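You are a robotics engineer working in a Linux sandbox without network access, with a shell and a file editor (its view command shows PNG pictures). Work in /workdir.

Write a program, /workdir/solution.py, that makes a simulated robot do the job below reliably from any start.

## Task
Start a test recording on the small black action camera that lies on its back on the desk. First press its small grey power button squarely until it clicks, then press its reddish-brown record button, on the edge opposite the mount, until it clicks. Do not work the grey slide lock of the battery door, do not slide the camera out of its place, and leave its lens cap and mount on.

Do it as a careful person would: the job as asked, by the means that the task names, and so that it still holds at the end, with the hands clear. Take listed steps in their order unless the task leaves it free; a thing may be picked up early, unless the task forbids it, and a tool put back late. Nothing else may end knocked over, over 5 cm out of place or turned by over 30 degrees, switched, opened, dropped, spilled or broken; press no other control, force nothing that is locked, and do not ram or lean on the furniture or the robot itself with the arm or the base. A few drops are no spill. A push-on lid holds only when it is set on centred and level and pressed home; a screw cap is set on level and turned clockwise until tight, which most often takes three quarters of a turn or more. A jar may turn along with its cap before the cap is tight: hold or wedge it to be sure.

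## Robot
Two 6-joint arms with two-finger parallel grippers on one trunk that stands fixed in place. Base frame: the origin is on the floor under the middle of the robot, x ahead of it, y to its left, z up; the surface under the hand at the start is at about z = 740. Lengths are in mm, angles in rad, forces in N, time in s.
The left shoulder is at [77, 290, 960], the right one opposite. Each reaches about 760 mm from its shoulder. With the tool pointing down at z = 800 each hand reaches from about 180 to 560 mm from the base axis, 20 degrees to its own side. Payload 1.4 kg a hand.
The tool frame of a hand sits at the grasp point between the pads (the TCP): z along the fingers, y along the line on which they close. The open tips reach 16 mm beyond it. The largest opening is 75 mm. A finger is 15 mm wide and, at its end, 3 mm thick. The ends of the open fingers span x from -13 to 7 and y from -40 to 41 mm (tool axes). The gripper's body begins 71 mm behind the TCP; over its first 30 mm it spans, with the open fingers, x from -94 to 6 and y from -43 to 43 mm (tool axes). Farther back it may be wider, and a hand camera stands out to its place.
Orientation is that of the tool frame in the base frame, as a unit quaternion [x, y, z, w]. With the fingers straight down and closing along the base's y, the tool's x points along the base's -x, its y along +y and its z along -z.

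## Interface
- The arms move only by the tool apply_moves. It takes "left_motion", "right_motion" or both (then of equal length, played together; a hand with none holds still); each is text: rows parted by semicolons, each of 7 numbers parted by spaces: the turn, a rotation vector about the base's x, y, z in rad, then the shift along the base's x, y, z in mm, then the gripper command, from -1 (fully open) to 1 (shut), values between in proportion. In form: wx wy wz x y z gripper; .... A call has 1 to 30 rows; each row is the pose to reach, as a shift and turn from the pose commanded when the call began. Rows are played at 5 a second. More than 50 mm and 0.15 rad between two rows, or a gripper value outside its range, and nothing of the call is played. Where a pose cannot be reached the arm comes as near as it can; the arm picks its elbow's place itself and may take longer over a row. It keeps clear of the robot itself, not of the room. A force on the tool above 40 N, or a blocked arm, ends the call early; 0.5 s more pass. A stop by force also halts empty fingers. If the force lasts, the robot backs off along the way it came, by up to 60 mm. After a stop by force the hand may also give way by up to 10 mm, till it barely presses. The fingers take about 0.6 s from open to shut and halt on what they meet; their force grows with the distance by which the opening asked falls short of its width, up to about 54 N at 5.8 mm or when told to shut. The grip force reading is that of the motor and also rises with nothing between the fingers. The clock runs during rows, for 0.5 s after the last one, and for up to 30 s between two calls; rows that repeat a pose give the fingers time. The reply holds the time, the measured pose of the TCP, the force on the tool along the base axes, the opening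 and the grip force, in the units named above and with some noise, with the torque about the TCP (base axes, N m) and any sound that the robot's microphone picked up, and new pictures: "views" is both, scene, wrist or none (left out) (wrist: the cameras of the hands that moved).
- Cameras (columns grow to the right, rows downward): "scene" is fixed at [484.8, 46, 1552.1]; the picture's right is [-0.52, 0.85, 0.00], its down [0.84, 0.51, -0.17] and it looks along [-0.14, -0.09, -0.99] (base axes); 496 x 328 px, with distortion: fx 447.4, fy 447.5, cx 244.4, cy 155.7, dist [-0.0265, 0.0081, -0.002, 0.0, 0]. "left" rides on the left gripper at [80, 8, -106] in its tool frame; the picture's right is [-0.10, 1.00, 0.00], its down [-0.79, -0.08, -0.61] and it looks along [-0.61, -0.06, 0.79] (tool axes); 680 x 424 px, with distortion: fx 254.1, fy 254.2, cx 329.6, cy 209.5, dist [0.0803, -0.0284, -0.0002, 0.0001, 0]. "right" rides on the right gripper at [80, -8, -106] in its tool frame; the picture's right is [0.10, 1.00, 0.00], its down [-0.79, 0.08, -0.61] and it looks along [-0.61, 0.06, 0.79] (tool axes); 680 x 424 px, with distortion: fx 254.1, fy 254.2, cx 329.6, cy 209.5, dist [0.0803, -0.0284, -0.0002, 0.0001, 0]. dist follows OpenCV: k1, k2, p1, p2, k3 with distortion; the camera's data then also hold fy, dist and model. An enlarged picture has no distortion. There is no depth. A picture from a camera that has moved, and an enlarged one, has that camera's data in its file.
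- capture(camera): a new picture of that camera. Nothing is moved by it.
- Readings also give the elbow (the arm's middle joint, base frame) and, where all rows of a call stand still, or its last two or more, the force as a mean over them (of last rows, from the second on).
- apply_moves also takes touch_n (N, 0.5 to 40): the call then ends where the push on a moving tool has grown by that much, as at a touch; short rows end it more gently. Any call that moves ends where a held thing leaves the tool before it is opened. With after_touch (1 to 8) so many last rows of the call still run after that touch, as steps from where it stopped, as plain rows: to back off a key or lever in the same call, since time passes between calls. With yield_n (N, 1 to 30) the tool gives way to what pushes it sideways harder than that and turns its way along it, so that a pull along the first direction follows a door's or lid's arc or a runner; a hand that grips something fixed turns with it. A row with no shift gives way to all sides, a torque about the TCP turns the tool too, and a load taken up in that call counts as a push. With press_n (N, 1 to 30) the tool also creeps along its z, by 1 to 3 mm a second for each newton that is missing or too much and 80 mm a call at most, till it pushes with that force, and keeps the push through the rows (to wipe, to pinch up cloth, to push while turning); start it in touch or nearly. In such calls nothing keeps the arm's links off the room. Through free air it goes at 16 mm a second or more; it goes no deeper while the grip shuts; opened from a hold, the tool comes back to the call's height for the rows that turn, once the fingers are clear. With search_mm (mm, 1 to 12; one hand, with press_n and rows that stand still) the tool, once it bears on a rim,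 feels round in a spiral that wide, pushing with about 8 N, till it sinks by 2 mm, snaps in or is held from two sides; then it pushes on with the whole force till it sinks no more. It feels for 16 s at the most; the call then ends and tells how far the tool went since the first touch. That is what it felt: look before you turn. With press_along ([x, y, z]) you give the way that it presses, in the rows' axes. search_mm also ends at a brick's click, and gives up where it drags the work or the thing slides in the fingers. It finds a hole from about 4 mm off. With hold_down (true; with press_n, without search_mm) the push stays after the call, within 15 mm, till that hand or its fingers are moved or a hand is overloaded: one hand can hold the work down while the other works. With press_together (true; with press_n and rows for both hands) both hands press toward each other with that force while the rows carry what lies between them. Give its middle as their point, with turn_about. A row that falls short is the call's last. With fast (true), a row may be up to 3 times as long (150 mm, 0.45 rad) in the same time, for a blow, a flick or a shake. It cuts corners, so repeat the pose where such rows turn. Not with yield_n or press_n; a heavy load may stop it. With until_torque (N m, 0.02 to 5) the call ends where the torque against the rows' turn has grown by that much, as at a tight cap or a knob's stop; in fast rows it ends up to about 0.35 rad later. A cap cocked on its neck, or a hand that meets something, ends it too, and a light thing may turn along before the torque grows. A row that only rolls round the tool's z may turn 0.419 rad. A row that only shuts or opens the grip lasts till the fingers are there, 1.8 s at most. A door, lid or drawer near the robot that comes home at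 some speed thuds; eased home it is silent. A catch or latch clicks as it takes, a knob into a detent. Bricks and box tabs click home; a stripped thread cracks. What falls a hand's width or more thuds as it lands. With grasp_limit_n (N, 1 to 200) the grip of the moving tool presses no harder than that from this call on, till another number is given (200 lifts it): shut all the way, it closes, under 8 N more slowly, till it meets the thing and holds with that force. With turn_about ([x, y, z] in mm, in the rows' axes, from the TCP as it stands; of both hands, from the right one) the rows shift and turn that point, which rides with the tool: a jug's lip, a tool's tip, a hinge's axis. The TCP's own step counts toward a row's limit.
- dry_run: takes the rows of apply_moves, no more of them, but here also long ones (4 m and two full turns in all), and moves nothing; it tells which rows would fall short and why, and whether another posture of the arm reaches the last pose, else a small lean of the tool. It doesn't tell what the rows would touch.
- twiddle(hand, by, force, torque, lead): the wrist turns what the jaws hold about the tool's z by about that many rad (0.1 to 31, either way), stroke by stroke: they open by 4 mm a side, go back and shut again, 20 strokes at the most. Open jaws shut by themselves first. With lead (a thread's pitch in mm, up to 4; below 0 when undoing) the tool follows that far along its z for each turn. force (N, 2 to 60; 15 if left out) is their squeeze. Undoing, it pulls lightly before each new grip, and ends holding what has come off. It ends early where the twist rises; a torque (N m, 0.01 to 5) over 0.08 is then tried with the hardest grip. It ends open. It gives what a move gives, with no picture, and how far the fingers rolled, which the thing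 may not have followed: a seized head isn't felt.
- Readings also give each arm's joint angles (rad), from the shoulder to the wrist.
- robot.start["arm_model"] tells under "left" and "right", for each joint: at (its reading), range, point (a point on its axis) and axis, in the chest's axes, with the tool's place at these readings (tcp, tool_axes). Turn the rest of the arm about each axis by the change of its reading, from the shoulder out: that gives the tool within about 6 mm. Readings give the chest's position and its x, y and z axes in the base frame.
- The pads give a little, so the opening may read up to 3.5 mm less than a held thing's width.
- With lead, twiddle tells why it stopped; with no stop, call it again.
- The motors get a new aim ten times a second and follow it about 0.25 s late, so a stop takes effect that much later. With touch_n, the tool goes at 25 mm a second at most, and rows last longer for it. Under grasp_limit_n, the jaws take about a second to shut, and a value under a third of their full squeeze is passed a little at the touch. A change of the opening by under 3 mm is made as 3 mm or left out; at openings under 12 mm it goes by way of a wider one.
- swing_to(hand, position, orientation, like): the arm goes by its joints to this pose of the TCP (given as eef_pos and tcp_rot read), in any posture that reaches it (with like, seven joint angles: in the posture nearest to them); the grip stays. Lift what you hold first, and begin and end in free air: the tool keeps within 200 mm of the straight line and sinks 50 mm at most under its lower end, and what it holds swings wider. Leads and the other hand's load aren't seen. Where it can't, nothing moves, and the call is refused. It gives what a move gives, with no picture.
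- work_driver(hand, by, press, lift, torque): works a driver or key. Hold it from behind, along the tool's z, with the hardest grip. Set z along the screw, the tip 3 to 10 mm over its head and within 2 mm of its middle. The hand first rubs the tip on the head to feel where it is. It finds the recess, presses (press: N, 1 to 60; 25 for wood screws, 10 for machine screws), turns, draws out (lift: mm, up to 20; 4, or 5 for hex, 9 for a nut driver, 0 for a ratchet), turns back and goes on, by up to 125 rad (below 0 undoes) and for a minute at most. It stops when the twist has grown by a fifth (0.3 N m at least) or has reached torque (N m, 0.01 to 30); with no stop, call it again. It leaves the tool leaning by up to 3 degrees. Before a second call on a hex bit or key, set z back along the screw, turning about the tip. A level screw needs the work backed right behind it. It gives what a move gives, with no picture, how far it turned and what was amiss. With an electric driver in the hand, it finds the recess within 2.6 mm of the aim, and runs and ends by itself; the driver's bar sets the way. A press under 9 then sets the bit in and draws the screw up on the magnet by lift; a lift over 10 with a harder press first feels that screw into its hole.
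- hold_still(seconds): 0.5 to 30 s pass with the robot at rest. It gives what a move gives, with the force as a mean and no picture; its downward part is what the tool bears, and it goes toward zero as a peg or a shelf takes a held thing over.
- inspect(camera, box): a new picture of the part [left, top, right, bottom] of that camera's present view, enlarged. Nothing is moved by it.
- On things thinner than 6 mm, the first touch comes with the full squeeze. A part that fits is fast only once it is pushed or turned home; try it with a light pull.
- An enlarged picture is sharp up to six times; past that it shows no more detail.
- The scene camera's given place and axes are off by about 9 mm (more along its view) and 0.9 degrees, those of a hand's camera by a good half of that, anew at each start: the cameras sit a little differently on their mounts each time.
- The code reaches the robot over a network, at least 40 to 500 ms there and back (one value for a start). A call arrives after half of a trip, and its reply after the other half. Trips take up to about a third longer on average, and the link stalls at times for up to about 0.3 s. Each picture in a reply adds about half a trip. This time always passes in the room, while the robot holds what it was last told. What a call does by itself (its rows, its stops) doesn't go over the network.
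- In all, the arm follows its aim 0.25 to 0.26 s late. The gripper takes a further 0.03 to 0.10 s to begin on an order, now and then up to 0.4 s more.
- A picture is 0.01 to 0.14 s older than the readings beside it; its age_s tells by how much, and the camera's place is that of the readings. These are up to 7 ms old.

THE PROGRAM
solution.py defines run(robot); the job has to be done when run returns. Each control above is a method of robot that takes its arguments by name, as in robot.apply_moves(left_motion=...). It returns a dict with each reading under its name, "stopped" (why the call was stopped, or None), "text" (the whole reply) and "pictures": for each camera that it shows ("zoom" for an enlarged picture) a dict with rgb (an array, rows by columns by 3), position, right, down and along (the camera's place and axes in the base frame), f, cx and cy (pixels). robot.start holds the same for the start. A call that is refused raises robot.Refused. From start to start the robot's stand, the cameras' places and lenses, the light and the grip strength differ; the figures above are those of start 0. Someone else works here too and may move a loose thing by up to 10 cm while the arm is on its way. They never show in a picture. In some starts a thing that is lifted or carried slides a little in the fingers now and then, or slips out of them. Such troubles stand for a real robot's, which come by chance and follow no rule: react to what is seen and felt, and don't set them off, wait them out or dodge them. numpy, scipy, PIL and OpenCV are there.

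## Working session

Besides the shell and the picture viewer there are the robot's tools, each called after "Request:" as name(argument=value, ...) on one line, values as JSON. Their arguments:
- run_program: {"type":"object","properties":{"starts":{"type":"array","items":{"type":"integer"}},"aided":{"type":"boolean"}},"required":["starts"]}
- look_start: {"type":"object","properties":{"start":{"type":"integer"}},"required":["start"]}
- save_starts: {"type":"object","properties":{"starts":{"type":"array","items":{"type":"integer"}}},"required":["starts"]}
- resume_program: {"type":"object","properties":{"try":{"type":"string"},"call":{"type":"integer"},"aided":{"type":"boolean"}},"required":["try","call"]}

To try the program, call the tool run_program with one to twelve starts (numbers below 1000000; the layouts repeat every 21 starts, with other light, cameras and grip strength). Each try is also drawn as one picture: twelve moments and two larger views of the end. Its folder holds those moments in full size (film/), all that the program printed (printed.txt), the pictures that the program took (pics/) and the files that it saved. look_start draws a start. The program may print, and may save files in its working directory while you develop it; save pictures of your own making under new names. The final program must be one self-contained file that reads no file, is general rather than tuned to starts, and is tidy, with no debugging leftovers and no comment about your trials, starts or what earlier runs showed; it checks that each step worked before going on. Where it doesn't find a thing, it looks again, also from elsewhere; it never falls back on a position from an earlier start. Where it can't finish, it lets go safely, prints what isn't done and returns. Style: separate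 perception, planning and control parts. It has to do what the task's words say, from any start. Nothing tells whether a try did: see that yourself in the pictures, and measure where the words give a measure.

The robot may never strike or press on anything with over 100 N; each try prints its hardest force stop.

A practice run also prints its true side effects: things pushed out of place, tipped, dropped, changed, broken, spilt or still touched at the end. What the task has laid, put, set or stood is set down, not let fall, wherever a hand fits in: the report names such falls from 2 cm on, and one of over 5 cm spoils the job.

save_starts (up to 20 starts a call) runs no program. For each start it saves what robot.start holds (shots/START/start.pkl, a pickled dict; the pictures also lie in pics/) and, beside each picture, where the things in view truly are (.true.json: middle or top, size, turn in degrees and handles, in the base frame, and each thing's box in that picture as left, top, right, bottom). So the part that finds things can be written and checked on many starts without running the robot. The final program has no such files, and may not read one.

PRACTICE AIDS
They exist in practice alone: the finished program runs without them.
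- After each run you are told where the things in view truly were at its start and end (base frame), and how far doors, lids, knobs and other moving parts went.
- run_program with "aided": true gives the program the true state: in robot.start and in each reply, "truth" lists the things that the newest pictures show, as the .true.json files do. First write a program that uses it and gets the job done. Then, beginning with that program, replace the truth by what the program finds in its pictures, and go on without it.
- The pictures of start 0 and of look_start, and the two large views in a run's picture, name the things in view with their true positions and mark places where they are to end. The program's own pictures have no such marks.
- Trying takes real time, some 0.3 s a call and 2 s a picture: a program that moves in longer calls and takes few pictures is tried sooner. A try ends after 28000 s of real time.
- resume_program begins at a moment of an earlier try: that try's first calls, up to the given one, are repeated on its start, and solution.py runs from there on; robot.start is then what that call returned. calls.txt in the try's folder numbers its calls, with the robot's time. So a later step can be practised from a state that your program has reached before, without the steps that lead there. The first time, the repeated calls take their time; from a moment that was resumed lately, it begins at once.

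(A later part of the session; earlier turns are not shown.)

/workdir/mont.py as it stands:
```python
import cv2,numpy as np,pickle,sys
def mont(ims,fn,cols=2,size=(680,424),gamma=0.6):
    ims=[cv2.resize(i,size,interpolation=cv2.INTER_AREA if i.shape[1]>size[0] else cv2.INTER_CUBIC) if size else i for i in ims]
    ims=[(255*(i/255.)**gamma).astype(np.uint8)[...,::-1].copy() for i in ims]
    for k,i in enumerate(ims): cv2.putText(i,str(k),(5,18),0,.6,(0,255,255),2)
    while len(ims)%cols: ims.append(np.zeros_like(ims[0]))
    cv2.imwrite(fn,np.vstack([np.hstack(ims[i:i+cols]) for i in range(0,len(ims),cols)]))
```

```bash
cd /workdir && cat build.sh && wc -l src/* && cat src/a_geometry.py src/b_perception.py
```

```text
#!/bin/bash
cd /workdir
cat src/a_geometry.py src/b_perception.py src/c_planning.py src/d_control.py > P.py
cat P.py "$@" > solution.py
python -c "import solution"
   91 src/a_geometry.py
  342 src/b_perception.py
  109 src/c_planning.py
  367 src/d_control.py
   22 src/x_click.py
   36 src/x_creep.py
   29 src/x_moved.py
   15 src/x_repeat.py
   35 src/x_swing.py
   52 src/x_tap.py
   41 src/z_dev.py
 1139 total
"""Switch on an action camera that lies on its back, then start a recording.

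The power button is pressed from above with the shut fingertips. The record button is
pinched against the opposite edge, so that the camera is not pushed along the desk.
Both the camera and the fingers are measured in the hand camera's pictures, which
makes the aim independent of the errors in the arm's readings.

Lengths are in mm, angles in rad, forces in N.
"""
from collections import namedtuple

import cv2
import numpy as np
from scipy.ndimage import map_coordinates
from scipy.spatial.transform import Rotation

# ---------------------------------------------------------------------------------------
# Geometry
# ---------------------------------------------------------------------------------------

X, Y, Z = np.eye(3)


def turn(vector):
    return Rotation.from_rotvec(vector).as_matrix()


def rotvec(matrix):
    return Rotation.from_matrix(matrix).as_rotvec()


def unit(vector):
    return np.asarray(vector, float) / np.linalg.norm(vector)


def axes_from(z, x):
    """The rotation with this z axis whose x axis is nearest to x."""
    z = unit(z)
    x = unit(x - z * (x @ z))
    return np.column_stack([x, np.cross(z, x), z])


class Pose:
    """A frame with rotation R and origin t; called, it maps points out of the frame."""

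    def __init__(self, R, t):
        self.R, self.t = np.asarray(R, float), np.asarray(t, float)

    def __call__(self, points):
        return points @ self.R.T + self.t

    def __matmul__(self, other):
        return Pose(self.R @ other.R, self(other.t))

    def inverse(self):
        return Pose(self.R.T, -self.t @ self.R)

    def moved(self, shift, spin=(0, 0, 0)):
        return Pose(turn(spin) @ self.R, self.t + shift)

    def way_to(self, other):
        """Shift and rotation vector that lead to the other pose."""
        return np.r_[other.t - self.t, rotvec(other.R @ self.R.T)]


# ---------------------------------------------------------------------------------------
# Shapes. The action camera's frame lies in the middle of its front face, with x toward
# the battery door, y toward the mount and z out of the face.
# ---------------------------------------------------------------------------------------

DESK_HEIGHT = 740.0
FACE_HEIGHT = DESK_HEIGHT + 26.0
REST_TILT = np.radians(4)                 # the mount props up its side of the camera

RoundedBox = namedtuple("RoundedBox", "x y half_x half_y corner top fillet")
BODY = RoundedBox(0.0, 0.0, 33.0, 23.0, 8.2, 0.0, 2.0)
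LENS_CAP = RoundedBox(-15.57, -7.0, 17.55, 16.1, 7.84, 7.9, 0.67)
DISPLAY = np.array([[5.77, -17.2, 0.7], [29.27, -17.2, 0.7], [29.27, -1.82, 0.7], [5.77, -1.82, 0.7]])
POWER_BUTTON = np.array([21.0, 10.97, 1.9])
POWER_SYMBOL_RADII = (1.78, 2.49)
RECORD_FACE_Y = -25.0
GAP_MIDDLE_X = 21.5                       # between the mount's plate and its thumb screw's knob

# A finger in tool axes, with y counted outward from its inner face.
FINGERTIP = np.array([6.0, 0.0, 16.0])    # the corner that faces the hand camera
FINGER_BACK = np.array([[5.67, 2.28, 14.45], [6.5, 6.67, -11.84], [7.8, 13.43, -29.58]])
FINGER_INSIDE = np.array([[4.96, -0.51, 18.06], [-6.85, -0.51, 18.06], [-22.3, -0.56, -0.58]])
FULL_OPENING = 75.0
SPREAD = 1.036                            # of the fingers' blades, per mm of opening


# ---------------------------------------------------------------------------------------
# Perception
# ---------------------------------------------------------------------------------------

Outline = namedtuple("Outline", "points tangents bright slack part")
Sighting = namedtuple("Sighting", "pose score parts")
PARTS = DISPLAY_PART, SYMBOL_PART, OUTER_RIM_PART, INNER_RIM_PART, CAP_PART = range(5)


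class View:
    """A picture with its pinhole camera, placed in the base frame."""

    def __init__(self, picture):
        self.pose = Pose(np.column_stack([picture[k] for k in ("right", "down", "along")]), picture["position"])
        self.eye = self.pose.t
        self.f, self.centre = picture["f"], np.array([picture["cx"], picture["cy"]])
        self.size = np.array(picture["rgb"].shape[1::-1])
        self.grey = np.sqrt(picture["rgb"].astype(np.float32).mean(axis=2) + 4)
        self.clear = np.pad(np.ones(self.size[::-1] - 4, np.uint8), 2)

    def project(self, points):
        local = (points - self.eye) @ self.pose.R
        return self.centre + self.f * local[..., :2] / np.maximum(local[..., 2:], 1)

    def shows(self, pixels):
        cells = np.clip(np.round(pixels), 0, self.size - 1).astype(int)
        return self.clear[cells[..., 1], cells[..., 0]] > 0

    def ignore(self, points):
        """Leave out the part of the picture that these points span."""
        hull = cv2.convexHull(np.round(self.project(points)).astype(np.int32))
        cv2.fillConvexPoly(self.clear, hull, 0)
        cv2.polylines(self.clear, [hull], True, 0, 9)

    def scale(self, point):
        """Pixels per mm at this point."""
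        return self.f / max((point - self.eye) @ self.pose.R[:, 2], 1)

    def box_around(self, point, radius):
        """The box to enlarge in order to see this far around the point."""
        half = min(self.scale(point) * radius / self.size[0], 0.5) * self.size
        middle = np.clip(self.project(point), half, self.size - half)
        return [int(v) for v in np.r_[middle - half, middle + half]]

    def blurred(self, sigma):
        return cv2.GaussianBlur(self.grey, (0, 0), sigma)


def stroke(points, tangents, bright, slack, part):
    """Edge points, their tangents, the way to the brighter side and the allowed error."""
    shape = np.shape(points)
    return Outline(points, np.broadcast_to(tangents, shape), np.broadcast_to(bright, shape),
                   np.full(shape[0], slack), np.full(shape[0], part))


def straight(start, end, count, bright, slack, part=0):
    return stroke(np.linspace(start, end, count + 2)[1:-1], unit(end - start), bright, slack, part)


def join(strokes):
    return Outline(*(np.concatenate(field) for field in zip(*strokes)))


def select(outline, keep):
    return Outline(*(field[keep] for field in outline))


def perimeter(box, count_x, count_y):
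    """Points and outward normals around the top of a rounded box."""
    inner = np.array([box.half_x, box.half_y, 0]) - [box.corner, box.corner, 0]
    points, normals = [], []
    for k, signs in enumerate([(1, 1, 0), (-1, 1, 0), (-1, -1, 0), (1, -1, 0)]):
        pivot = np.array([box.x, box.y, box.top]) + inner * signs
        count = (count_x, count_y)[k % 2]
        around = [(k + (i + 0.5) / 4, 0) for i in range(4)]
        along = [(k + 1, (i + 0.5) / count * 2 * inner[k % 2]) for i in range(count)]
        for quarter, run in around + along:
            cos, sin = np.cos(quarter * np.pi / 2), np.sin(quarter * np.pi / 2)
            normals.append([cos, sin, 0])
            points.append(pivot + [box.corner * cos - run * sin, box.corner * sin + run * cos, 0])
    return np.array(points), np.array(normals)


BODY_EDGE, CAP_EDGE = perimeter(BODY, 18, 10), perimeter(LENS_CAP, 6, 6)


def on_fillet(box, points, normals, angle):
    """Where the rounded edge of the box has turned by this angle from its top."""
    angle = np.reshape(angle, (-1, 1))
    return points + box.fillet * ((np.sin(angle) - 1) * normals + (np.cos(angle) - 1) * Z)


def behind_cap(points, eye):
    hidden = np.zeros(len(points), bool)
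    straight_half = np.array([LENS_CAP.half_x, LENS_CAP.half_y]) + 0.7 - LENS_CAP.corner
    for height in (3.0, LENS_CAP.top - 1):
        crossing = points + (eye - points) * (height - points[:, 2:]) / (eye[2] - points[:, 2:])
        beyond = np.abs(crossing[:, :2] - [LENS_CAP.x, LENS_CAP.y]) - straight_half
        hidden |= np.linalg.norm(np.maximum(beyond, 0), axis=1) < LENS_CAP.corner
    return hidden


def camera_outline(eye):
    """The edges of the action camera that are seen from this point of its own frame."""
    strokes = [straight(a, b, (16, 11)[k % 2], unit(np.cross(b - a, Z)), 0.1, DISPLAY_PART)
               for k, (a, b) in enumerate(zip(DISPLAY, np.roll(DISPLAY, -1, axis=0)))]
    angles = np.radians(np.linspace(-45, 225, 10))
    out = np.column_stack([np.cos(angles), np.sin(angles), 0 * angles])
    for radius, side in zip(POWER_SYMBOL_RADII, (1, -1)):
        strokes.append(stroke(POWER_BUTTON + radius * out, np.cross(Z, out), side * out, 0.1, SYMBOL_PART))

    beside_lock = (BODY_EDGE[0][:, 0] > 28) & (np.abs(BODY_EDGE[0][:, 1] - 9.5) < 4.5)
    points, out = (field[~beside_lock] for field in BODY_EDGE)
    facing = np.arctan2(((eye - points) * out).sum(axis=1), eye[2])
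    shine_ends = np.minimum(np.pi / 2 + facing, 0.94 - 0.04 * facing)
    uphill = np.sin(shine_ends)[:, None] * Z - np.cos(shine_ends)[:, None] * out
    strokes.append(stroke(on_fillet(BODY, points, out, shine_ends), np.cross(Z, out), uphill, 0.25, OUTER_RIM_PART))
    strokes.append(stroke(on_fillet(BODY, points, out, -0.03), np.cross(Z, out), out, 0.5, INNER_RIM_PART))
    face = join(strokes)

    points, out = CAP_EDGE
    facing = np.arctan2(((eye - points) * out).sum(axis=1), eye[2] - LENS_CAP.top)
    cap = stroke(on_fillet(LENS_CAP, points, out, np.pi / 2 + facing), np.cross(Z, out), out, 0.25, CAP_PART)
    return join([select(face, ~behind_cap(face.points, eye)), select(cap, facing < 0)])


def finger_outline(opening):
    """The edges of both fingers as the hand camera sees them, in tool axes."""
    strokes = []
    for side in (-1, 1):
        tip, back, inside = ((shape + Y * SPREAD * opening / 2) * [1, side, 1]
                             for shape in (FINGERTIP + np.outer([0.1, 1.3], Y), FINGER_BACK, FINGER_INSIDE))
        strokes += [straight(*tip, 3, Z, 0.08), straight(*back[:2], 14, Y, 0.08), straight(*back[1:], 7, Y, 0.08)]
        if opening > FULL_OPENING / 2:
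            strokes += [straight(*inside[:2], 6, Y, 0.08), straight(*inside[1:], 8, Y, 0.08)]
    return join(strokes)


def finger_hulls(opening):
    corners = np.vstack([FINGERTIP, FINGER_BACK, FINGER_BACK * [1, 0, 1], FINGER_INSIDE])
    return [(corners + Y * SPREAD * opening / 2) * [1, side, 1] for side in (-1, 1)]


def draw(project, pose, outline):
    """The outline under a projection: its points and their normals toward the bright side."""
    pixels = project(pose(outline.points))
    along = project(pose(outline.points + 0.1 * outline.tangents)) - pixels
    bright = project(pose(outline.points + 0.1 * outline.bright)) - pixels
    normals = along[:, ::-1] * [-1, 1] / (np.linalg.norm(along, axis=1, keepdims=True) + 1e-9)
    return pixels, normals * np.sign((bright * normals).sum(axis=1, keepdims=True))


def find_edges(image, pixels, normals, reach, either_way):
    """Offset and strength of the best edge along each normal."""
    steps = np.arange(-np.ceil(reach) - 1, np.ceil(reach) + 1.1, 0.5)
    line = pixels[:, None] + steps[None, :, None] * normals[:, None]
    across = (normals[:, ::-1] * [-1, 1])[:, None]
    profile = np.mean([map_coordinates(image, (line + k * across).T[::-1], order=1, mode="nearest").T
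                       for k in (-1.5, 0, 1.5)], axis=0)
    slope = profile[:, 2:] - profile[:, :-2]
    if either_way:
        slope = np.abs(slope)
    steps, before, here, after = steps[2:-2], slope[:, :-2], slope[:, 1:-1], slope[:, 2:]
    strength = np.maximum(here, 0) * (here >= before) * (here >= after)
    best = np.arange(len(pixels)), np.argmax(np.sqrt(strength) * np.exp(-0.5 * (steps / reach) ** 2), axis=1)
    bend = np.minimum(before - 2 * here + after, -1e-6)
    return steps[best[1]] + 0.25 * np.clip(((before - after) / bend)[best], -1, 1), strength[best]


Misses = namedtuple("Misses", "distance jacobian sigma found part")


def edge_misses(view, image, pose, outline, reach, floor, either_way=False):
    """How far the outline lies from the edges in the image, and how a motion changes that."""
    pixels, normals = draw(view.project, pose, outline)
    shown = view.shows(pixels)
    points, scale = pose(outline.points), view.scale(pose.t)
    distance, strength = find_edges(image, pixels, normals, max(reach * scale, 2), either_way)
    by_shift = np.column_stack([((view.project(points + 1e-3 * axis) - pixels) * normals).sum(axis=1) / 1e-3
                                for axis in (X, Y, Z)])
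    jacobian = np.hstack([by_shift, np.cross(points - pose.t, by_shift)])
    sigma = np.hypot(np.hypot(outline.slack, reach / 8) * scale, 0.3)
    return Misses(distance[shown], jacobian[shown], sigma[shown], strength[shown] > floor, outline.part[shown])


def robust_motion(misses, to_prior, prior_sigma):
    """The small motion that best explains the misses, and which edges agree with it."""
    distance, jacobian, sigma = misses.distance, misses.jacobian, misses.sigma
    prior, motion = 1 / np.square(prior_sigma), np.zeros(6)
    for width in (6, 3, 2, 2, 2):
        weight = misses.found / sigma ** 2 / (1 + ((distance - jacobian @ motion) / sigma / width) ** 2) ** 2
        motion = np.linalg.solve(jacobian.T @ (weight[:, None] * jacobian) + np.diag(prior),
                                 jacobian.T @ (weight * distance) + prior * to_prior)
    return motion, misses.found & (np.abs(distance - jacobian @ motion) < 1.5 * sigma)


def fit_camera(view, guess):
    """Pull the action camera's outline from a near guess onto the picture's edges."""
    scale = view.scale(guess.t)
    image, floor, pose = view.blurred(max(0.6, 0.15 * scale)), 0.35 / max(2, 0.6 * scale), guess
    for reach in (3, 2.5, 2, 1.5, 1, 0.8, 0.6, 0.6):
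        misses = edge_misses(view, image, pose, camera_outline(pose.inverse()(view.eye)), reach, floor)
        motion, agree = robust_motion(misses, pose.way_to(guess), [60, 60, 12, 0.05, 0.05, 0.2])
        pose = pose.moved(motion[:3], motion[3:])
    parts = [agree[misses.part == part].sum() / max((misses.part == part).sum(), 5) for part in PARTS]
    return Sighting(pose, agree.sum() / max(len(agree), 100), parts)


def lying_poses(view, place, yaws, heights=(0,), tilts=(0,)):
    """Ways in which the camera may lie on the line of sight through this place."""
    sight = view.eye - place
    axis = unit(np.cross(Z, sight) + 1e-6 * X)
    return [Pose(turn(axis * tilt) @ turn(Z * yaw) @ turn(X * REST_TILT), place + height * sight / sight[2])
            for yaw in yaws for height in heights for tilt in tilts]


def match_poses(view, place, radius, poses):
    """Slide each pose over a top view around the place; gives the best matches first."""
    density, margin, sectors = 1.2, 72, 16
    grid = np.arange(-int(radius * density) - margin, int(radius * density) + margin + 1) / density
    pixels = view.project(place + np.dstack(np.meshgrid(grid, grid, 0))).astype(np.float32)
    image = view.blurred(max(0.3 * view.scale(place) / density, 0.3))
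    top = cv2.GaussianBlur(cv2.remap(image, pixels, None, cv2.INTER_LINEAR, borderMode=cv2.BORDER_REPLICATE), (0, 0), 0.6)
    gx, gy = (cv2.Sobel(top, cv2.CV_32F, *order, scale=1 / 8) for order in ((1, 0), (0, 1)))
    size = np.hypot(gx, gy) + 1e-6
    strength = view.shows(pixels) * size ** 2 / (size ** 2 + 0.25 ** 2)
    maps = []
    for angle in np.arange(sectors) * 2 * np.pi / sectors:
        response = strength * np.maximum((gx * np.cos(angle) + gy * np.sin(angle)) / size, 0) ** 8
        maps.append(cv2.GaussianBlur(cv2.dilate(response.astype(np.float32), np.ones((3, 3))), (0, 0), 1.0))
    maps = np.array(maps) - cv2.blur(np.mean(maps, axis=0), (15, 15))

    def onto_top_view(points):
        flat = points + (view.eye - points) * (place[2] - points[:, 2:]) / (view.eye[2] - points[:, 2:])
        return (flat - place)[:, :2] * density

    span, matches = len(grid) - 2 * margin, []
    for pose in poses:
        outline = camera_outline(pose.inverse()(view.eye))
        cells, normals = draw(onto_top_view, pose, select(outline, outline.part != SYMBOL_PART))
        cells = np.clip(np.round(cells).astype(int) + margin, 0, 2 * margin)
        facing = np.round(np.arctan2(normals[:, 1], normals[:, 0]) / (2 * np.pi) * sectors).astype(int) % sectors
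        votes = np.zeros((span, span), np.float32)
        for (column, row), sector in zip(cells, facing):
            votes += maps[sector, row:row + span, column:column + span]
        row, column = np.unravel_index(votes.argmax(), votes.shape)
        shift = np.array([grid[column + margin], grid[row + margin], 0]) * (view.eye - pose.t)[2] / (view.eye - place)[2]
        matches.append((votes.max() / len(cells), pose.moved(shift)))
    return sorted(matches, key=lambda match: -match[0])


def yaw_of(pose):
    return np.arctan2(pose.R[1, 0], pose.R[0, 0])


def likely_poses(view, place, radius, count):
    """The best distinct matches of the camera around a place, however it is turned."""
    distinct = []
    for score, pose in match_poses(view, place, radius, lying_poses(view, place, np.radians(np.arange(0, 360, 6)))):
        ways = [other.way_to(pose) for _, other in distinct]
        if all(np.linalg.norm(way[:3]) > 20 or abs(way[5]) > 0.3 for way in ways):
            distinct.append((score, pose))
        if len(distinct) == count:
            break
    return distinct


def is_camera(sighting):
    parts = sighting.parts
    return sighting.score > 0.75 and parts[CAP_PART] > 0.6 and parts[SYMBOL_PART] + parts[DISPLAY_PART] > 0.9


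def camera_near(view, guess):
    """The camera, if it lies within about 20 mm of the guess; else None."""
    poses = lying_poses(view, guess.t, yaw_of(guess) + np.radians([-5, 0, 5]),
                        (-16, -8, 0, 8, 16, 24), np.radians([-4, 0, 4]))
    fits = [fit_camera(view, pose) for _, pose in match_poses(view, guess.t, 20, poses)[:4]]
    return max(filter(is_camera, fits), key=lambda fit: fit.score, default=None)


def camera_still_at(view, last):
    """The camera about where it last was, also if much of it is hidden by now; else None."""
    seen = fit_camera(view, last)
    way = last.way_to(seen.pose)
    unmoved = seen.score > 0.55 and np.linalg.norm(way[:3]) < 4 and abs(way[5]) < 0.05
    return seen if unmoved or is_camera(seen) else camera_near(view, last)


def camera_around(view, place, radius):
    """The camera, if it lies anywhere within the radius; else None."""
    fits = [camera_near(view, pose) for _, pose in likely_poses(view, place, radius, 3)]
    return max(filter(None, fits), key=lambda fit: fit.score, default=None)


def match_fingers(shots, nominal):
    """Slide the fingers' outline around its nominal pose in the hand camera's frame."""
    shifts = np.stack(np.meshgrid(*(np.arange(-18, 18, step) for step in (0.35, 0.6, 1.0))), axis=-1).reshape(-1, 3)
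    votes = np.zeros(len(shifts))
    for view, opening in shots:
        outline = select(finger_outline(opening), slice(None, None, 2))
        normals = draw(view.project, view.pose @ nominal, outline)[1]
        image = view.blurred(1.0) - view.blurred(4.0)
        gx, gy = (cv2.Sobel(image, cv2.CV_32F, *order, scale=1 / 8) for order in ((1, 0), (0, 1)))
        for point, normal in zip(nominal(outline.points), normals):
            response = (gx * normal[0] + gy * normal[1]) ** 2 / (gx ** 2 + gy ** 2 + 0.05 ** 2)
            pixels = np.clip(np.round(view.project(view.pose(point + shifts))).astype(int), 0, view.size - 1)
            votes += response[pixels[:, 1], pixels[:, 0]]
    return nominal.moved(shifts[votes.argmax()])


def fit_fingers(shots, nominal):
    """The tool's true pose in the hand camera's frame, from views at two openings."""
    pose = match_fingers(shots, nominal)
    for reach in (1.5, 1, 0.6, 0.5):
        each = []
        for view, opening in shots:
            misses = edge_misses(view, view.blurred(0.9), view.pose @ pose, finger_outline(opening), reach, 0.08, True)
            each.append(misses._replace(jacobian=misses.jacobian @ np.kron(np.eye(2), view.pose.R)))
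        misses = Misses(*(np.concatenate(field) for field in zip(*each)))
        motion, agree = robust_motion(misses, pose.way_to(nominal), [20, 20, 20, 0.01, 0.01, 0.01])
        pose = pose.moved(motion[:3], motion[3:])
    return Sighting(pose, agree.sum() / max(len(agree), 100), None)


def display_image(view, camera):
    """The display away from the lens cap, as if seen from straight above; hidden parts are dark."""
    across, down = np.arange(DISPLAY[2, 0] - 1, 12, -0.2), np.arange(DISPLAY[0, 1] + 1, DISPLAY[2, 1] - 1, 0.2)
    pixels = view.project(camera(np.dstack(np.meshgrid(across, down, DISPLAY[0, 2])))).astype(np.float32)
    image = cv2.GaussianBlur(cv2.remap(view.grey, pixels, None, cv2.INTER_LINEAR), (0, 0), 1.5)
    image[~view.shows(pixels)] = np.percentile(image, 10)
    return image


def is_lit(display):
    return np.percentile(display, 97) > 1.4 * np.percentile(display, 25)


def same_text(display, other):
    glyphs, other_glyphs = (image - image.mean(axis=1, keepdims=True) for image in (display, other))
    return cv2.matchTemplate(glyphs, other_glyphs[5:-5, 5:-5], cv2.TM_CCOEFF_NORMED).max() > 0.55
```

```bash
cd /workdir && cat src/c_planning.py src/d_control.py
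```

```text
# ---------------------------------------------------------------------------------------
# Planning
# ---------------------------------------------------------------------------------------

SIDES = {"left": 1, "right": -1}
FINGERS_DOWN = turn(Y * np.pi)
HOVER = 80.0                              # height over the goal from which the hand takes aim
PINCH_OPENING = 54.0
PINCH_DEPTH = 11.5                        # of the fingertips under the camera's face

# The goal is the tool's pose in the action camera's frame when the fingers are in place.
Plan = namedtuple("Plan", "hand goal")


class Kinematics:
    def __init__(self, model, chest):
        limits = np.array(model["range"])
        self.free = np.flatnonzero(limits[:, 1] > limits[:, 0])
        self.low, self.high = limits[self.free].T
        self.home = np.array(model["at"])[self.free]
        self.pivots = chest(np.array(model["point"])[self.free])
        self.axes = np.array([chest.R @ unit(model["axis"][k]) for k in self.free])
        tool_axes = np.array(model["tool_axes"])
        self.tool = chest @ Pose(axes_from(tool_axes[2], tool_axes[0]), model["tcp"])

    def forward(self, joints):
        """The tool's pose and its Jacobian."""
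        link, pivots, axes = Pose(np.eye(3), np.zeros(3)), [], []
        for R, pivot, axis in zip(turn(self.axes * (joints - self.home)[:, None]), self.pivots, self.axes):
            pivots.append(link(pivot))
            axes.append(link.R @ axis)
            link = link @ Pose(R, pivot - R @ pivot)
        tool = link @ self.tool
        return tool, np.hstack([np.cross(axes, tool.t - pivots), axes]).T

    def inverse(self, target, joints):
        """Joint angles for the target near the given ones; None if it is out of reach."""
        weights = np.array([1, 1, 1, 200, 200, 200])
        for _ in range(40):
            tool, jacobian = self.forward(joints)
            error, jacobian = weights * tool.way_to(target), weights[:, None] * jacobian
            if np.linalg.norm(error) < 0.05:
                return joints
            step = np.linalg.solve(jacobian.T @ jacobian + 25 * np.eye(6), jacobian.T @ error)
            joints = np.clip(joints + step * min(1, 0.4 / np.abs(step).max()), self.low, self.high)
        return None

    def reaches_easily(self, target):
        """Whether the target is reached with a bent elbow and away from the joint limits."""
        joints = self.inverse(target, self.home)
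        return joints is not None and joints[2] > 0.7 and np.minimum(joints - self.low, self.high - joints).min() > 0.1


def search_places():
    """Places that cover the desk within reach, those in the middle first."""
    places = [np.array([x, y, FACE_HEIGHT]) for x in (340, 500, 660) for y in range(-320, 321, 160)]
    return sorted(places, key=lambda place: np.hypot(place[0] - 480, place[1]))


def parking_pose(hand):
    return Pose(FINGERS_DOWN, [300, 300 * SIDES[hand], DESK_HEIGHT + 240])


def lookout_pose(hand):
    return Pose(turn(Y * 0.35) @ FINGERS_DOWN, [390, 130 * SIDES[hand], DESK_HEIGHT + 220])


def fingertip_at(point, R):
    return Pose(R, point - R @ FINGERTIP)


def power_goals(camera, shoulder):
    """Shut fingers on the power button, with costs: the less they lean, the better.

    The arm reaches farther with the fingers leaning outward. The hand camera stands to the side
    of that lean, and the corner of the fingertips that it sees touches first.
    """
    outward = unit((POWER_BUTTON - camera.inverse()(shoulder)) * [1, 1, 0])
    for degrees in range(0, 42, 2):
        lean = np.radians(degrees)
        for side in (-1, 1):
            viewer = turn(Z * side * np.radians(80)) @ outward
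            R = axes_from(outward * np.sin(lean) - Z * np.cos(lean) - 0.05 * viewer, viewer)
            corner = POWER_BUTTON + viewer + min(1 + 10 * lean, 2.5) * outward
            fingers_hide_face = viewer @ POWER_BUTTON > 0
            yield degrees + 10 * fingers_hide_face, fingertip_at(corner, R)


def record_goals(camera, shoulder):
    """One finger before the record button and the other in the gap beside the mount, with costs."""
    middle_y = (BODY.half_y + RECORD_FACE_Y) / 2 - 0.5
    for degrees in range(4, 50, 2):
        pitch = np.radians(degrees)
        for side in (1, -1):
            R = axes_from(side * X * np.sin(pitch) - Z * np.cos(pitch), -side * X)
            corner = [GAP_MIDDLE_X - 3.5 * side, middle_y, -PINCH_DEPTH]
            yield abs(degrees - 20) + 10 * (side < 0), fingertip_at(corner, R)


def choose_plan(goals, camera, models, preferred):
    """The cheapest of the goals that one of the arms reaches, also from above; else None."""
    options = [(cost + 5 * (hand != preferred), Plan(hand, goal))
               for hand, model in models.items() for cost, goal in goals(camera, model.pivots[0])]
    for _, plan in sorted(options, key=lambda option: option[0]):
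        if all(models[plan.hand].reaches_easily(camera @ plan.goal.moved(Z * height)) for height in (0, HOVER)):
            return plan
    return None


# ---------------------------------------------------------------------------------------
# Control
# ---------------------------------------------------------------------------------------

# The joints are soft: each trails its aim by its friction, and gives under a load.
JOINT_LAG = np.array([3, 12, 8, 3, 5, 4]) * 1e-3
JOINT_STIFFNESS = np.array([80, 80, 80, 20, 15, 15]) * 1e3      # N mm per rad
SHOULDER = 1
SMOOTH_JOINTS = [0, SHOULDER, 3]          # the elbow moves in jerks, so fine steps leave it still
PRESS_FORCES = (5.5, 9, 13, 18, 24)
PINCH_FORCES = (5, 8, 12, 17, 23, 30)
ATTEMPTS = 10


class Setback(Exception):
    """A step did not work; the job goes on from a safe place."""


class Link:
    """Passes calls to the robot, keeps its latest readings and listens for clicks."""

    def __init__(self, robot):
        self.robot, self.readings, self.clicked = robot, dict(robot.start), False

    def call(self, control, **arguments):
        reply = getattr(self.robot, control)(**arguments)
        self.readings.update(reply)
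        self.clicked |= "click" in reply["text"]
        return reply


class Eye:
    """One of the robot's cameras; carrier() gives the pose of what it rides on."""

    def __init__(self, link, name, carrier=lambda: Pose(np.eye(3), np.zeros(3))):
        self.link, self.name, self.carrier = link, name, carrier
        self.lens = View(link.robot.start["pictures"][name])
        self.mount = carrier().inverse() @ self.lens.pose

    def as_at_start(self, point):
        return (self.lens.pose @ (self.carrier() @ self.mount).inverse())(point)

    def faces(self, point):
        return self.lens.shows(self.lens.project(self.as_at_start(point)))

    def look_at(self, point, radius):
        box = self.lens.box_around(self.as_at_start(point), radius)
        return View(self.link.call("inspect", camera=self.name, box=box)["pictures"]["zoom"])

    def scan(self):
        """The action camera's pose, from enlarged pictures of the desk; None if it is not seen."""
        for place in search_places():
            if any(self.faces(place + 80 * way) for way in (X, -X, Y, -Y)):
                score, guess = likely_poses(self.look_at(place, 230), place, 110, 1)[0]
                seen = score > 0.3 and camera_around(self.look_at(guess.t, 100), guess.t, 30)
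                if seen:
                    return seen.pose
        return None


class Arm:
    def __init__(self, link, hand):
        start = link.robot.start
        self.link, self.hand = link, hand
        self.model = Kinematics(start["arm_model"][hand], Pose(np.transpose(start["chest axes"]), start["chest position"]))
        self.eye = Eye(link, hand, lambda: self.pose)
        self.aim, self.aim_known = self.pose, True      # rows count from the commanded pose
        self.opening = FULL_OPENING
        self.finger_offset = None                       # the tool as seen, in the tool's frame as read

    def read(self, name):
        return np.array(self.link.readings[f"{self.hand}_{name}"])

    @property
    def pose(self):
        return Pose(Rotation.from_quat(self.read("tcp_rot")).as_matrix(), self.read("eef_pos"))

    @property
    def fingers(self):
        return self.pose @ self.finger_offset

    def jacobians(self):
        """Of the tool's pose, and of the fingertip's place."""
        of_tool = self.model.forward(self.read("joint angles")[self.model.free])[1]
        return of_tool, of_tool[:3] + np.cross(of_tool[3:].T, self.pose.R @ FINGERTIP).T

    def go(self, *waypoints, stride=30, rest=1, **options):
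        """Command the tool along straight lines through the waypoints."""
        poses = [self.aim]
        for waypoint in waypoints:
            begin, way = poses[-1], poses[-1].way_to(waypoint)
            count = int(max(np.linalg.norm(way[:3]) / stride, np.linalg.norm(way[3:]) / 0.13)) + 1
            poses += [begin.moved(way[:3] * k / count, way[3:] * k / count) for k in range(1, count + 1)]
        poses = poses[1:] + poses[-1:] * rest
        grip = 1 - 2 * self.opening / FULL_OPENING
        for first in range(0, len(poses), 30):
            part = poses[first:first + 30]
            rows = [np.r_[np.roll(self.aim.way_to(pose), 3), grip] for pose in part]
            text = ";".join(" ".join(f"{value:.5f}" for value in row) for row in rows)
            stopped = self.link.call("apply_moves", **{self.hand + "_motion": text}, **options)["stopped"]
            if stopped:
                self.aim, self.aim_known = self.pose, False
                raise Setback(f"the {self.hand} arm was stopped: {stopped}")
            self.aim = part[-1]

    def set_opening(self, opening, force=200):
        self.opening = opening
        self.go(self.aim, rest=5, grasp_limit_n=force)

    def park(self):
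        parking = parking_pose(self.hand)
        if np.linalg.norm(self.aim.way_to(parking)) > 0.1:
            self.go(parking)
        if not self.aim_known:
            self.link.call("swing_to", hand=self.hand, position=parking.t.tolist(),
                           orientation=Rotation.from_matrix(parking.R).as_quat().tolist(),
                           like=self.read("joint angles").tolist())
            self.aim_known = True

    def reach(self, target, stride):
        """Move straight to the target: take up each joint's lag first, and keep ahead by it."""
        jacobian, pose = self.jacobians()[0], self.pose
        lead = jacobian @ np.clip(np.linalg.solve(jacobian, pose.way_to(target)), -JOINT_LAG, JOINT_LAG)
        self.go(pose.moved(lead[:3], lead[3:]), target.moved(lead[:3], lead[3:]), stride=stride)

    def lead_by(self, angles, stride):
        """Put each joint's aim this far ahead of where the joint stands."""
        way = self.jacobians()[0] @ angles
        self.go(self.pose.moved(way[:3], way[3:]), stride=stride)

    def joint_steps(self, shift):
        steps = np.zeros(6)
        steps[SMOOTH_JOINTS] = np.linalg.solve(self.jacobians()[1][:, SMOOTH_JOINTS], shift)
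        return steps

    def creep(self, shift):
        """Shift the fingertip by a few mm. A joint that sticks is led farther each time."""
        (of_tool, of_tip), steps = self.jacobians(), self.joint_steps(shift)
        lead, way = np.linalg.solve(of_tool, self.pose.way_to(self.aim)), np.sign(steps)
        needed = np.abs(steps) * np.linalg.norm(of_tip, axis=0) > 0.25
        moving = way * np.maximum(np.abs(steps) + JOINT_LAG, way * lead + np.minimum(np.abs(steps), 0.003))
        self.lead_by(np.where(needed, moving, np.clip(lead, -JOINT_LAG / 3, JOINT_LAG / 3)), stride=3)

    def press(self, gap, force):
        """Cross the gap and bear on what the fingertip meets, with this force vector.

        The force is put on at once: a button that is pressed timidly bounces and switches twice.
        """
        steps, load = self.joint_steps(gap), self.jacobians()[1].T @ force / JOINT_STIFFNESS
        self.lead_by(steps + np.sign(steps) * JOINT_LAG + load, stride=45)

    def measure_fingers(self):
        shots = []
        for opening in (FULL_OPENING, 0):
            self.set_opening(opening)
            shots.append((self.eye.look_at(self.pose(5 * Z), 62), opening))
        seen = fit_fingers(shots, self.eye.mount.inverse())
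        if seen.score > 0.7:
            self.finger_offset = self.eye.mount @ seen.pose
        return self.finger_offset is not None

    def look_past_fingers(self, point, radius):
        view = self.eye.look_at(point, radius)
        for hull in finger_hulls(self.read("width")):
            view.ignore(self.fingers(hull))
        return view


class Job:
    def __init__(self, robot):
        self.link = Link(robot)
        self.arms = {hand: Arm(self.link, hand) for hand in SIDES}
        self.scene = Eye(self.link, "scene")
        self.arm = self.goal = None       # of the button that is being worked
        self.camera = self.view = None    # the action camera's pose, and the view that showed it
        self.power_tried = self.record_tried = False
        self.standby = None               # the display of the camera when on, but not recording

    def search(self):
        """Find the action camera from above the scene, else through each hand's camera."""
        for arm in self.arms.values():
            arm.park()
        self.camera = self.scene.scan()
        for hand, arm in self.arms.items():
            if self.camera is None:
                self.arm = arm
                arm.go(lookout_pose(hand))
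                self.camera = arm.eye.scan()
                if self.camera is None:
                    arm.park()
        if self.camera is None:
            raise Setback("the camera is not to be seen")

    def take_aim(self, goals, opening):
        """Hover over the goal with the camera in view, following it if it has been moved."""
        for _ in range(4):
            if self.camera is None:
                self.search()
            expected, self.camera = self.camera, None
            models = {hand: arm.model for hand, arm in self.arms.items()}
            plan = choose_plan(goals, expected, models, self.arm and self.arm.hand)
            if plan is None:
                raise Setback("the camera is out of reach")
            if self.arm and self.arm.hand != plan.hand:
                self.arm.park()
            self.arm, self.goal = self.arms[plan.hand], plan.goal
            self.arm.go(expected @ self.goal.moved(Z * HOVER))
            self.know_fingers()
            if self.arm.opening != opening:
                self.arm.set_opening(opening)
            view = self.arm.look_past_fingers(expected.t, 140)
            seen = camera_around(view, expected.t, 120)
            if seen:
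                self.camera = seen.pose
                way = expected.way_to(seen.pose)
                if np.linalg.norm(way[:2]) < 40 and abs(way[5]) < 0.25:
                    return self.reach(HOVER - 15)
        raise Setback("the hand finds the camera in no steady place")

    def know_fingers(self):
        """Measure the fingers once, before another background if they do not stand out."""
        spot = self.arm.aim
        for shift in (0 * Z, -60 * X + 20 * Z, -120 * X + 40 * Z):
            if self.arm.finger_offset is not None:
                break
            self.arm.go(spot.moved(shift))
            if self.arm.measure_fingers():
                self.arm.go(spot)
        if self.arm.finger_offset is None:
            raise Setback("the fingers are not to be made out")

    def track(self):
        """Look at the camera again, which is to be about where it last was."""
        self.view = self.arm.look_past_fingers(self.camera.t, 65)
        seen = camera_still_at(self.view, self.camera)
        if seen is None:
            raise Setback("the camera is no longer where it was")
        self.camera = seen.pose

    def offset(self):
        """From its goal to the fingertip, in the camera's frame."""
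        return (self.camera.inverse() @ self.arm.fingers)(FINGERTIP) - self.goal(FINGERTIP)

    def reach(self, height, stride=10):
        self.arm.reach(self.camera @ self.goal.moved(Z * height) @ self.arm.finger_offset.inverse(), stride)
        self.track()

    def lower(self, height, tolerance, lowest):
        """Creep down to this height over the goal, and to within the tolerance of its x and y.

        The shoulder is never asked to reverse, so each sideways step also sinks a little.
        """
        for _ in range(14):
            offset = self.offset()
            aside, above = offset[:2], offset[2] - height
            if above < 1.2 and np.all(np.abs(aside) < tolerance):
                return
            if offset[2] < lowest or np.any(np.abs(aside) > 1.5 * np.array(tolerance) + 0.4 * (offset[2] - lowest)):
                break
            drop = max(min(above, max(5, 0.5 * above)), 0.5 * np.linalg.norm(aside))
            self.arm.creep(self.camera.R @ -np.r_[aside, drop])
            self.track()
        raise Setback("the fingers did not get to their place")

    def display(self):
        return display_image(self.view, self.camera)

    def press_power(self):
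        self.reach(42)
        self.reach(28)
        self.link.clicked = False
        self.lower(3, (2.8, 2.2), lowest=0.5)
        self.power_tried, was_lit = True, is_lit(self.display())
        for force in PRESS_FORCES:
            if self.link.clicked or is_lit(self.display()) != was_lit:
                break
            offset, normal = self.offset(), self.camera.R[:, 2]
            if np.linalg.norm(offset[:2]) > 5 or offset[2] < -3.5:
                raise Setback("the fingertip has left the power button")
            self.arm.press(-max(offset[2], 0.5) * normal, -force * normal)
            if not self.link.clicked:
                self.track()
        self.arm.press(25 * Z, 0 * Z)
        self.reach(HOVER - 15)

    def pinch_record(self):
        self.reach(PINCH_DEPTH + 40)
        self.reach(PINCH_DEPTH + 28)
        self.lower(PINCH_DEPTH + 4, (2.5, 1.3), lowest=PINCH_DEPTH - 1)
        self.record_tried = True
        self.lower(0, (3.5, 3), lowest=-4)
        self.link.clicked = False
        for force in PINCH_FORCES:
            self.arm.set_opening(0, force)
            if self.link.clicked:
                break
        self.arm.set_opening(PINCH_OPENING)
        self.reach(HOVER - 15)

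    def switch_on(self):
        self.take_aim(power_goals, 0)
        if not (self.power_tried and is_lit(self.display())):
            self.press_power()
        if not is_lit(self.display()):
            raise Setback("the display stays dark")
        self.standby = self.display()

    def shows_recording(self):
        """Whether the display, seen from over the power button again, has left its standby text."""
        self.take_aim(power_goals, self.arm.opening)
        if not is_lit(self.display()):
            self.standby = None
            raise Setback("the display has gone dark")
        return not same_text(self.display(), self.standby)

    def start_recording(self):
        """The record button also stops a recording, so a second try begins with a look."""
        if self.record_tried and self.shows_recording():
            return
        self.take_aim(record_goals, PINCH_OPENING)
        self.pinch_record()
        if not self.shows_recording():
            raise Setback("the display still shows standby")

    def withdraw(self):
        """Let go, rise clear of the camera and park."""
        arm = self.arm
        if arm is None:
            return
        if arm.opening == 0 and arm.read("width") > 10:
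            arm.set_opening(PINCH_OPENING)
        rise = FACE_HEIGHT + HOVER - arm.pose.t[2]
        if rise > 0:
            arm.reach(arm.pose.moved(Z * rise), stride=25)
        arm.park()

    def persist(self, step, attempts):
        """Try the step until it works, each time from the parked arm; tells whether it did."""
        for _ in range(attempts):
            try:
                self.withdraw()
                step()
                return True
            except (Setback, self.link.robot.Refused) as setback:
                print("Setback:", setback)
        return False

    def both_buttons(self):
        if self.standby is None:
            self.switch_on()
        self.start_recording()


def run(robot):
    job = Job(robot)
    try:
        recording = job.persist(job.both_buttons, ATTEMPTS)
    finally:
        clear = job.persist(lambda: None, 3)
    if recording:
        print("Done: the camera is on and recording.")
    elif job.standby is not None:
        print("Not done: the camera is on, but no recording was started.")
    else:
        print("Not done: the camera was not switched on, and no recording was started.")
    if not clear:
        print("Not done: the arm could not be parked.")
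```

```bash
cd /workdir && cat src/x_moved.py src/z_dev.py; cat tr.py disp.py; ls runs | tail -20
```

```text
MOVES = [(65, -20, 10), (-20, -95, -15), (70, 0, 0), (45, -70, 0)]
def run(robot):
    import os
    k = 0
    while True:
        try:
            os.mkdir(f"/tmp/moved_{k}"); break
        except FileExistsError:
            k += 1
    dx, dy, yaw = MOVES[k % len(MOVES)]
    j = Job(robot)
    j.take_aim(record_goals, PINCH_OPENING)
    stale = j.camera
    j.reach(PINCH_DEPTH + 40); j.reach(PINCH_DEPTH + 28)
    j.lower(PINCH_DEPTH + 4, (2.5, 1.3), lowest=PINCH_DEPTH - 1); j.lower(0, (3.5, 3), lowest=-4)
    j.arm.set_opening(0, 25)
    target = j.arm.pose.moved(np.array([dx, dy, 1.]), Z * np.radians(yaw))
    while not j.arm.model.reaches_easily(target):
        target = target.moved(0 * Z, -j.camera.R[:, 1] * 0.02)
    j.arm.reach(target, 6)
    j.withdraw()
    j.arm.finger_offset = None
    j.arm = None; j.camera = stale
    _lines.append("MOVED")
    print("moved by", dx, dy, yaw)
    j.carry_out(); j.withdraw()
    print("recording", j.recording)


np.set_printoptions(suppress=True, precision=1, linewidth=200)
_lines = []
def _wrap(cls, name, after):
    f = getattr(cls, name)
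    def g(self, *a, **k):
        r = f(self, *a, **k); after(self, r, *a); return r
    setattr(cls, name, g)
def _tr(j, r):
    a = j.arm; tool = j.camera.inverse() @ a.fingers
    f = fit_camera(j.view, j.camera); d = j.display()
    _lines.append(f"tip {j.offset()} rot {np.degrees(j.goal.way_to(tool)[3:])} {f.score:.2f} {np.array(f.parts)} F {a.read('contact_force')} lead {1e3 * np.linalg.solve(a.jacobians()[0], a.pose.way_to(a.aim))} lit {np.percentile(d, 97) / np.percentile(d, 25):.2f}"
        + ("" if j.standby is None else " ncc %.2f" % cv2.matchTemplate(d - d.mean(1, keepdims=True), (j.standby - j.standby.mean(1, keepdims=True))[5:-5, 5:-5], cv2.TM_CCOEFF_NORMED).max()))
_wrap(Job, "track", _tr)
_wrap(Job, "search", lambda j, r: _lines.append(f"SEARCH {j.camera.t}"))
_wrap(Job, "lower", lambda j, r, *a: _lines.append(f"LOWERED {a[0]} {j.offset()}"))
_wrap(Job, "take_aim", lambda j, r, *a: _lines.append(f"AIM {j.arm.hand} {np.degrees(np.arccos(-j.goal.R[2, 2])):.0f} {j.camera.t}"))
_wrap(Arm, "measure_fingers", lambda a, r: _lines.append(f"FINGERS {r and a.finger_offset.t} {r and np.degrees(rotvec(a.finger_offset.R))}"))
_wrap(Arm, "press", lambda a, r, g, f: _lines.append(f"PRESS {np.linalg.norm(f):.1f} F {a.read('contact_force')} click {a.link.clicked}"))
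_wrap(Arm, "set_opening", lambda a, r, *x: len(x) > 1 and _lines.append(f"PINCH {x[1]} w {a.read('width')} f {a.read('finger_force')} click {a.link.clicked}"))
_run = run
def run(robot):
    import pickle, traceback
    log = []
    class Proxy:
        start = robot.start
        Refused = robot.Refused
        def __getattr__(self, name):
            def call(**kw):
                r = getattr(robot, name)(**kw)
                log.append((name, kw, r))
                if r.get("heard"): _lines.append("HEARD " + str(r["heard"]))
                return r
            return call
    try:
        _run(Proxy())
    except Exception:
        traceback.print_exc()
    pickle.dump((robot.start, log), open("log.pkl", "wb"))
    open("trace.txt", "w").write("\n".join(_lines) + "\n"); _lines.clear()
import sys,re
for d in sys.argv[1:]:
    L=open(f'{d}/trace.txt').read().split('\n');print(d)
    out=[];cur=''
    for l in L:
        if l.startswith('tip'):
            v=[float(x) for x in re.match(r'tip \[(.*?)\]',l).group(1).split()]
            lit=float(re.search(r'lit (\S+)',l).group(1))>1.4
            if v[2]<22 : cur+=f" ({v[0]:.0f},{v[1]:.0f},{v[2]:.1f}){'*' if lit else ''}"
            elif v[2]>50 and cur: out.append(cur+(' up*' if lit else ' up')+(' ncc'+l.split('ncc')[1] if 'ncc' in l else ''));cur=''
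        elif l.startswith('HEARD'): cur+=' C'*l.count('click')+(' '+l if 'click' not in l else '')
        elif l.startswith('PRESS') and float(l.split()[1])>0: cur+=' P'+l.split()[1]
        elif l.startswith('PINCH'): cur+=' '+' '.join(l.split()[:6])
    print('\n'.join(out+[cur]).rstrip())
import sys,pickle
from mont import *
ims=[]
for d in sys.argv[1:]:
    st,log=pickle.load(open(d+'/log.pkl','rb'));last=None;want=False
    for n,k,r in log:
        if 'click' in r['text']: ims.append(last);want=True
        if n=='inspect':
            last=r['pictures']['zoom']['rgb']
            if want: ims.append(last);want=False
mont(ims,'pics/z.png',cols=4,size=(400,250))
017_start5
017_start9
018_start10
018_start11
018_start12
018_start13
018_start14
018_start15
018_start16
018_start17
019_start1
019_start10
019_start11
019_start2
019_start3
019_start5
020_start1
020_start10
020_start13
020_start5
```

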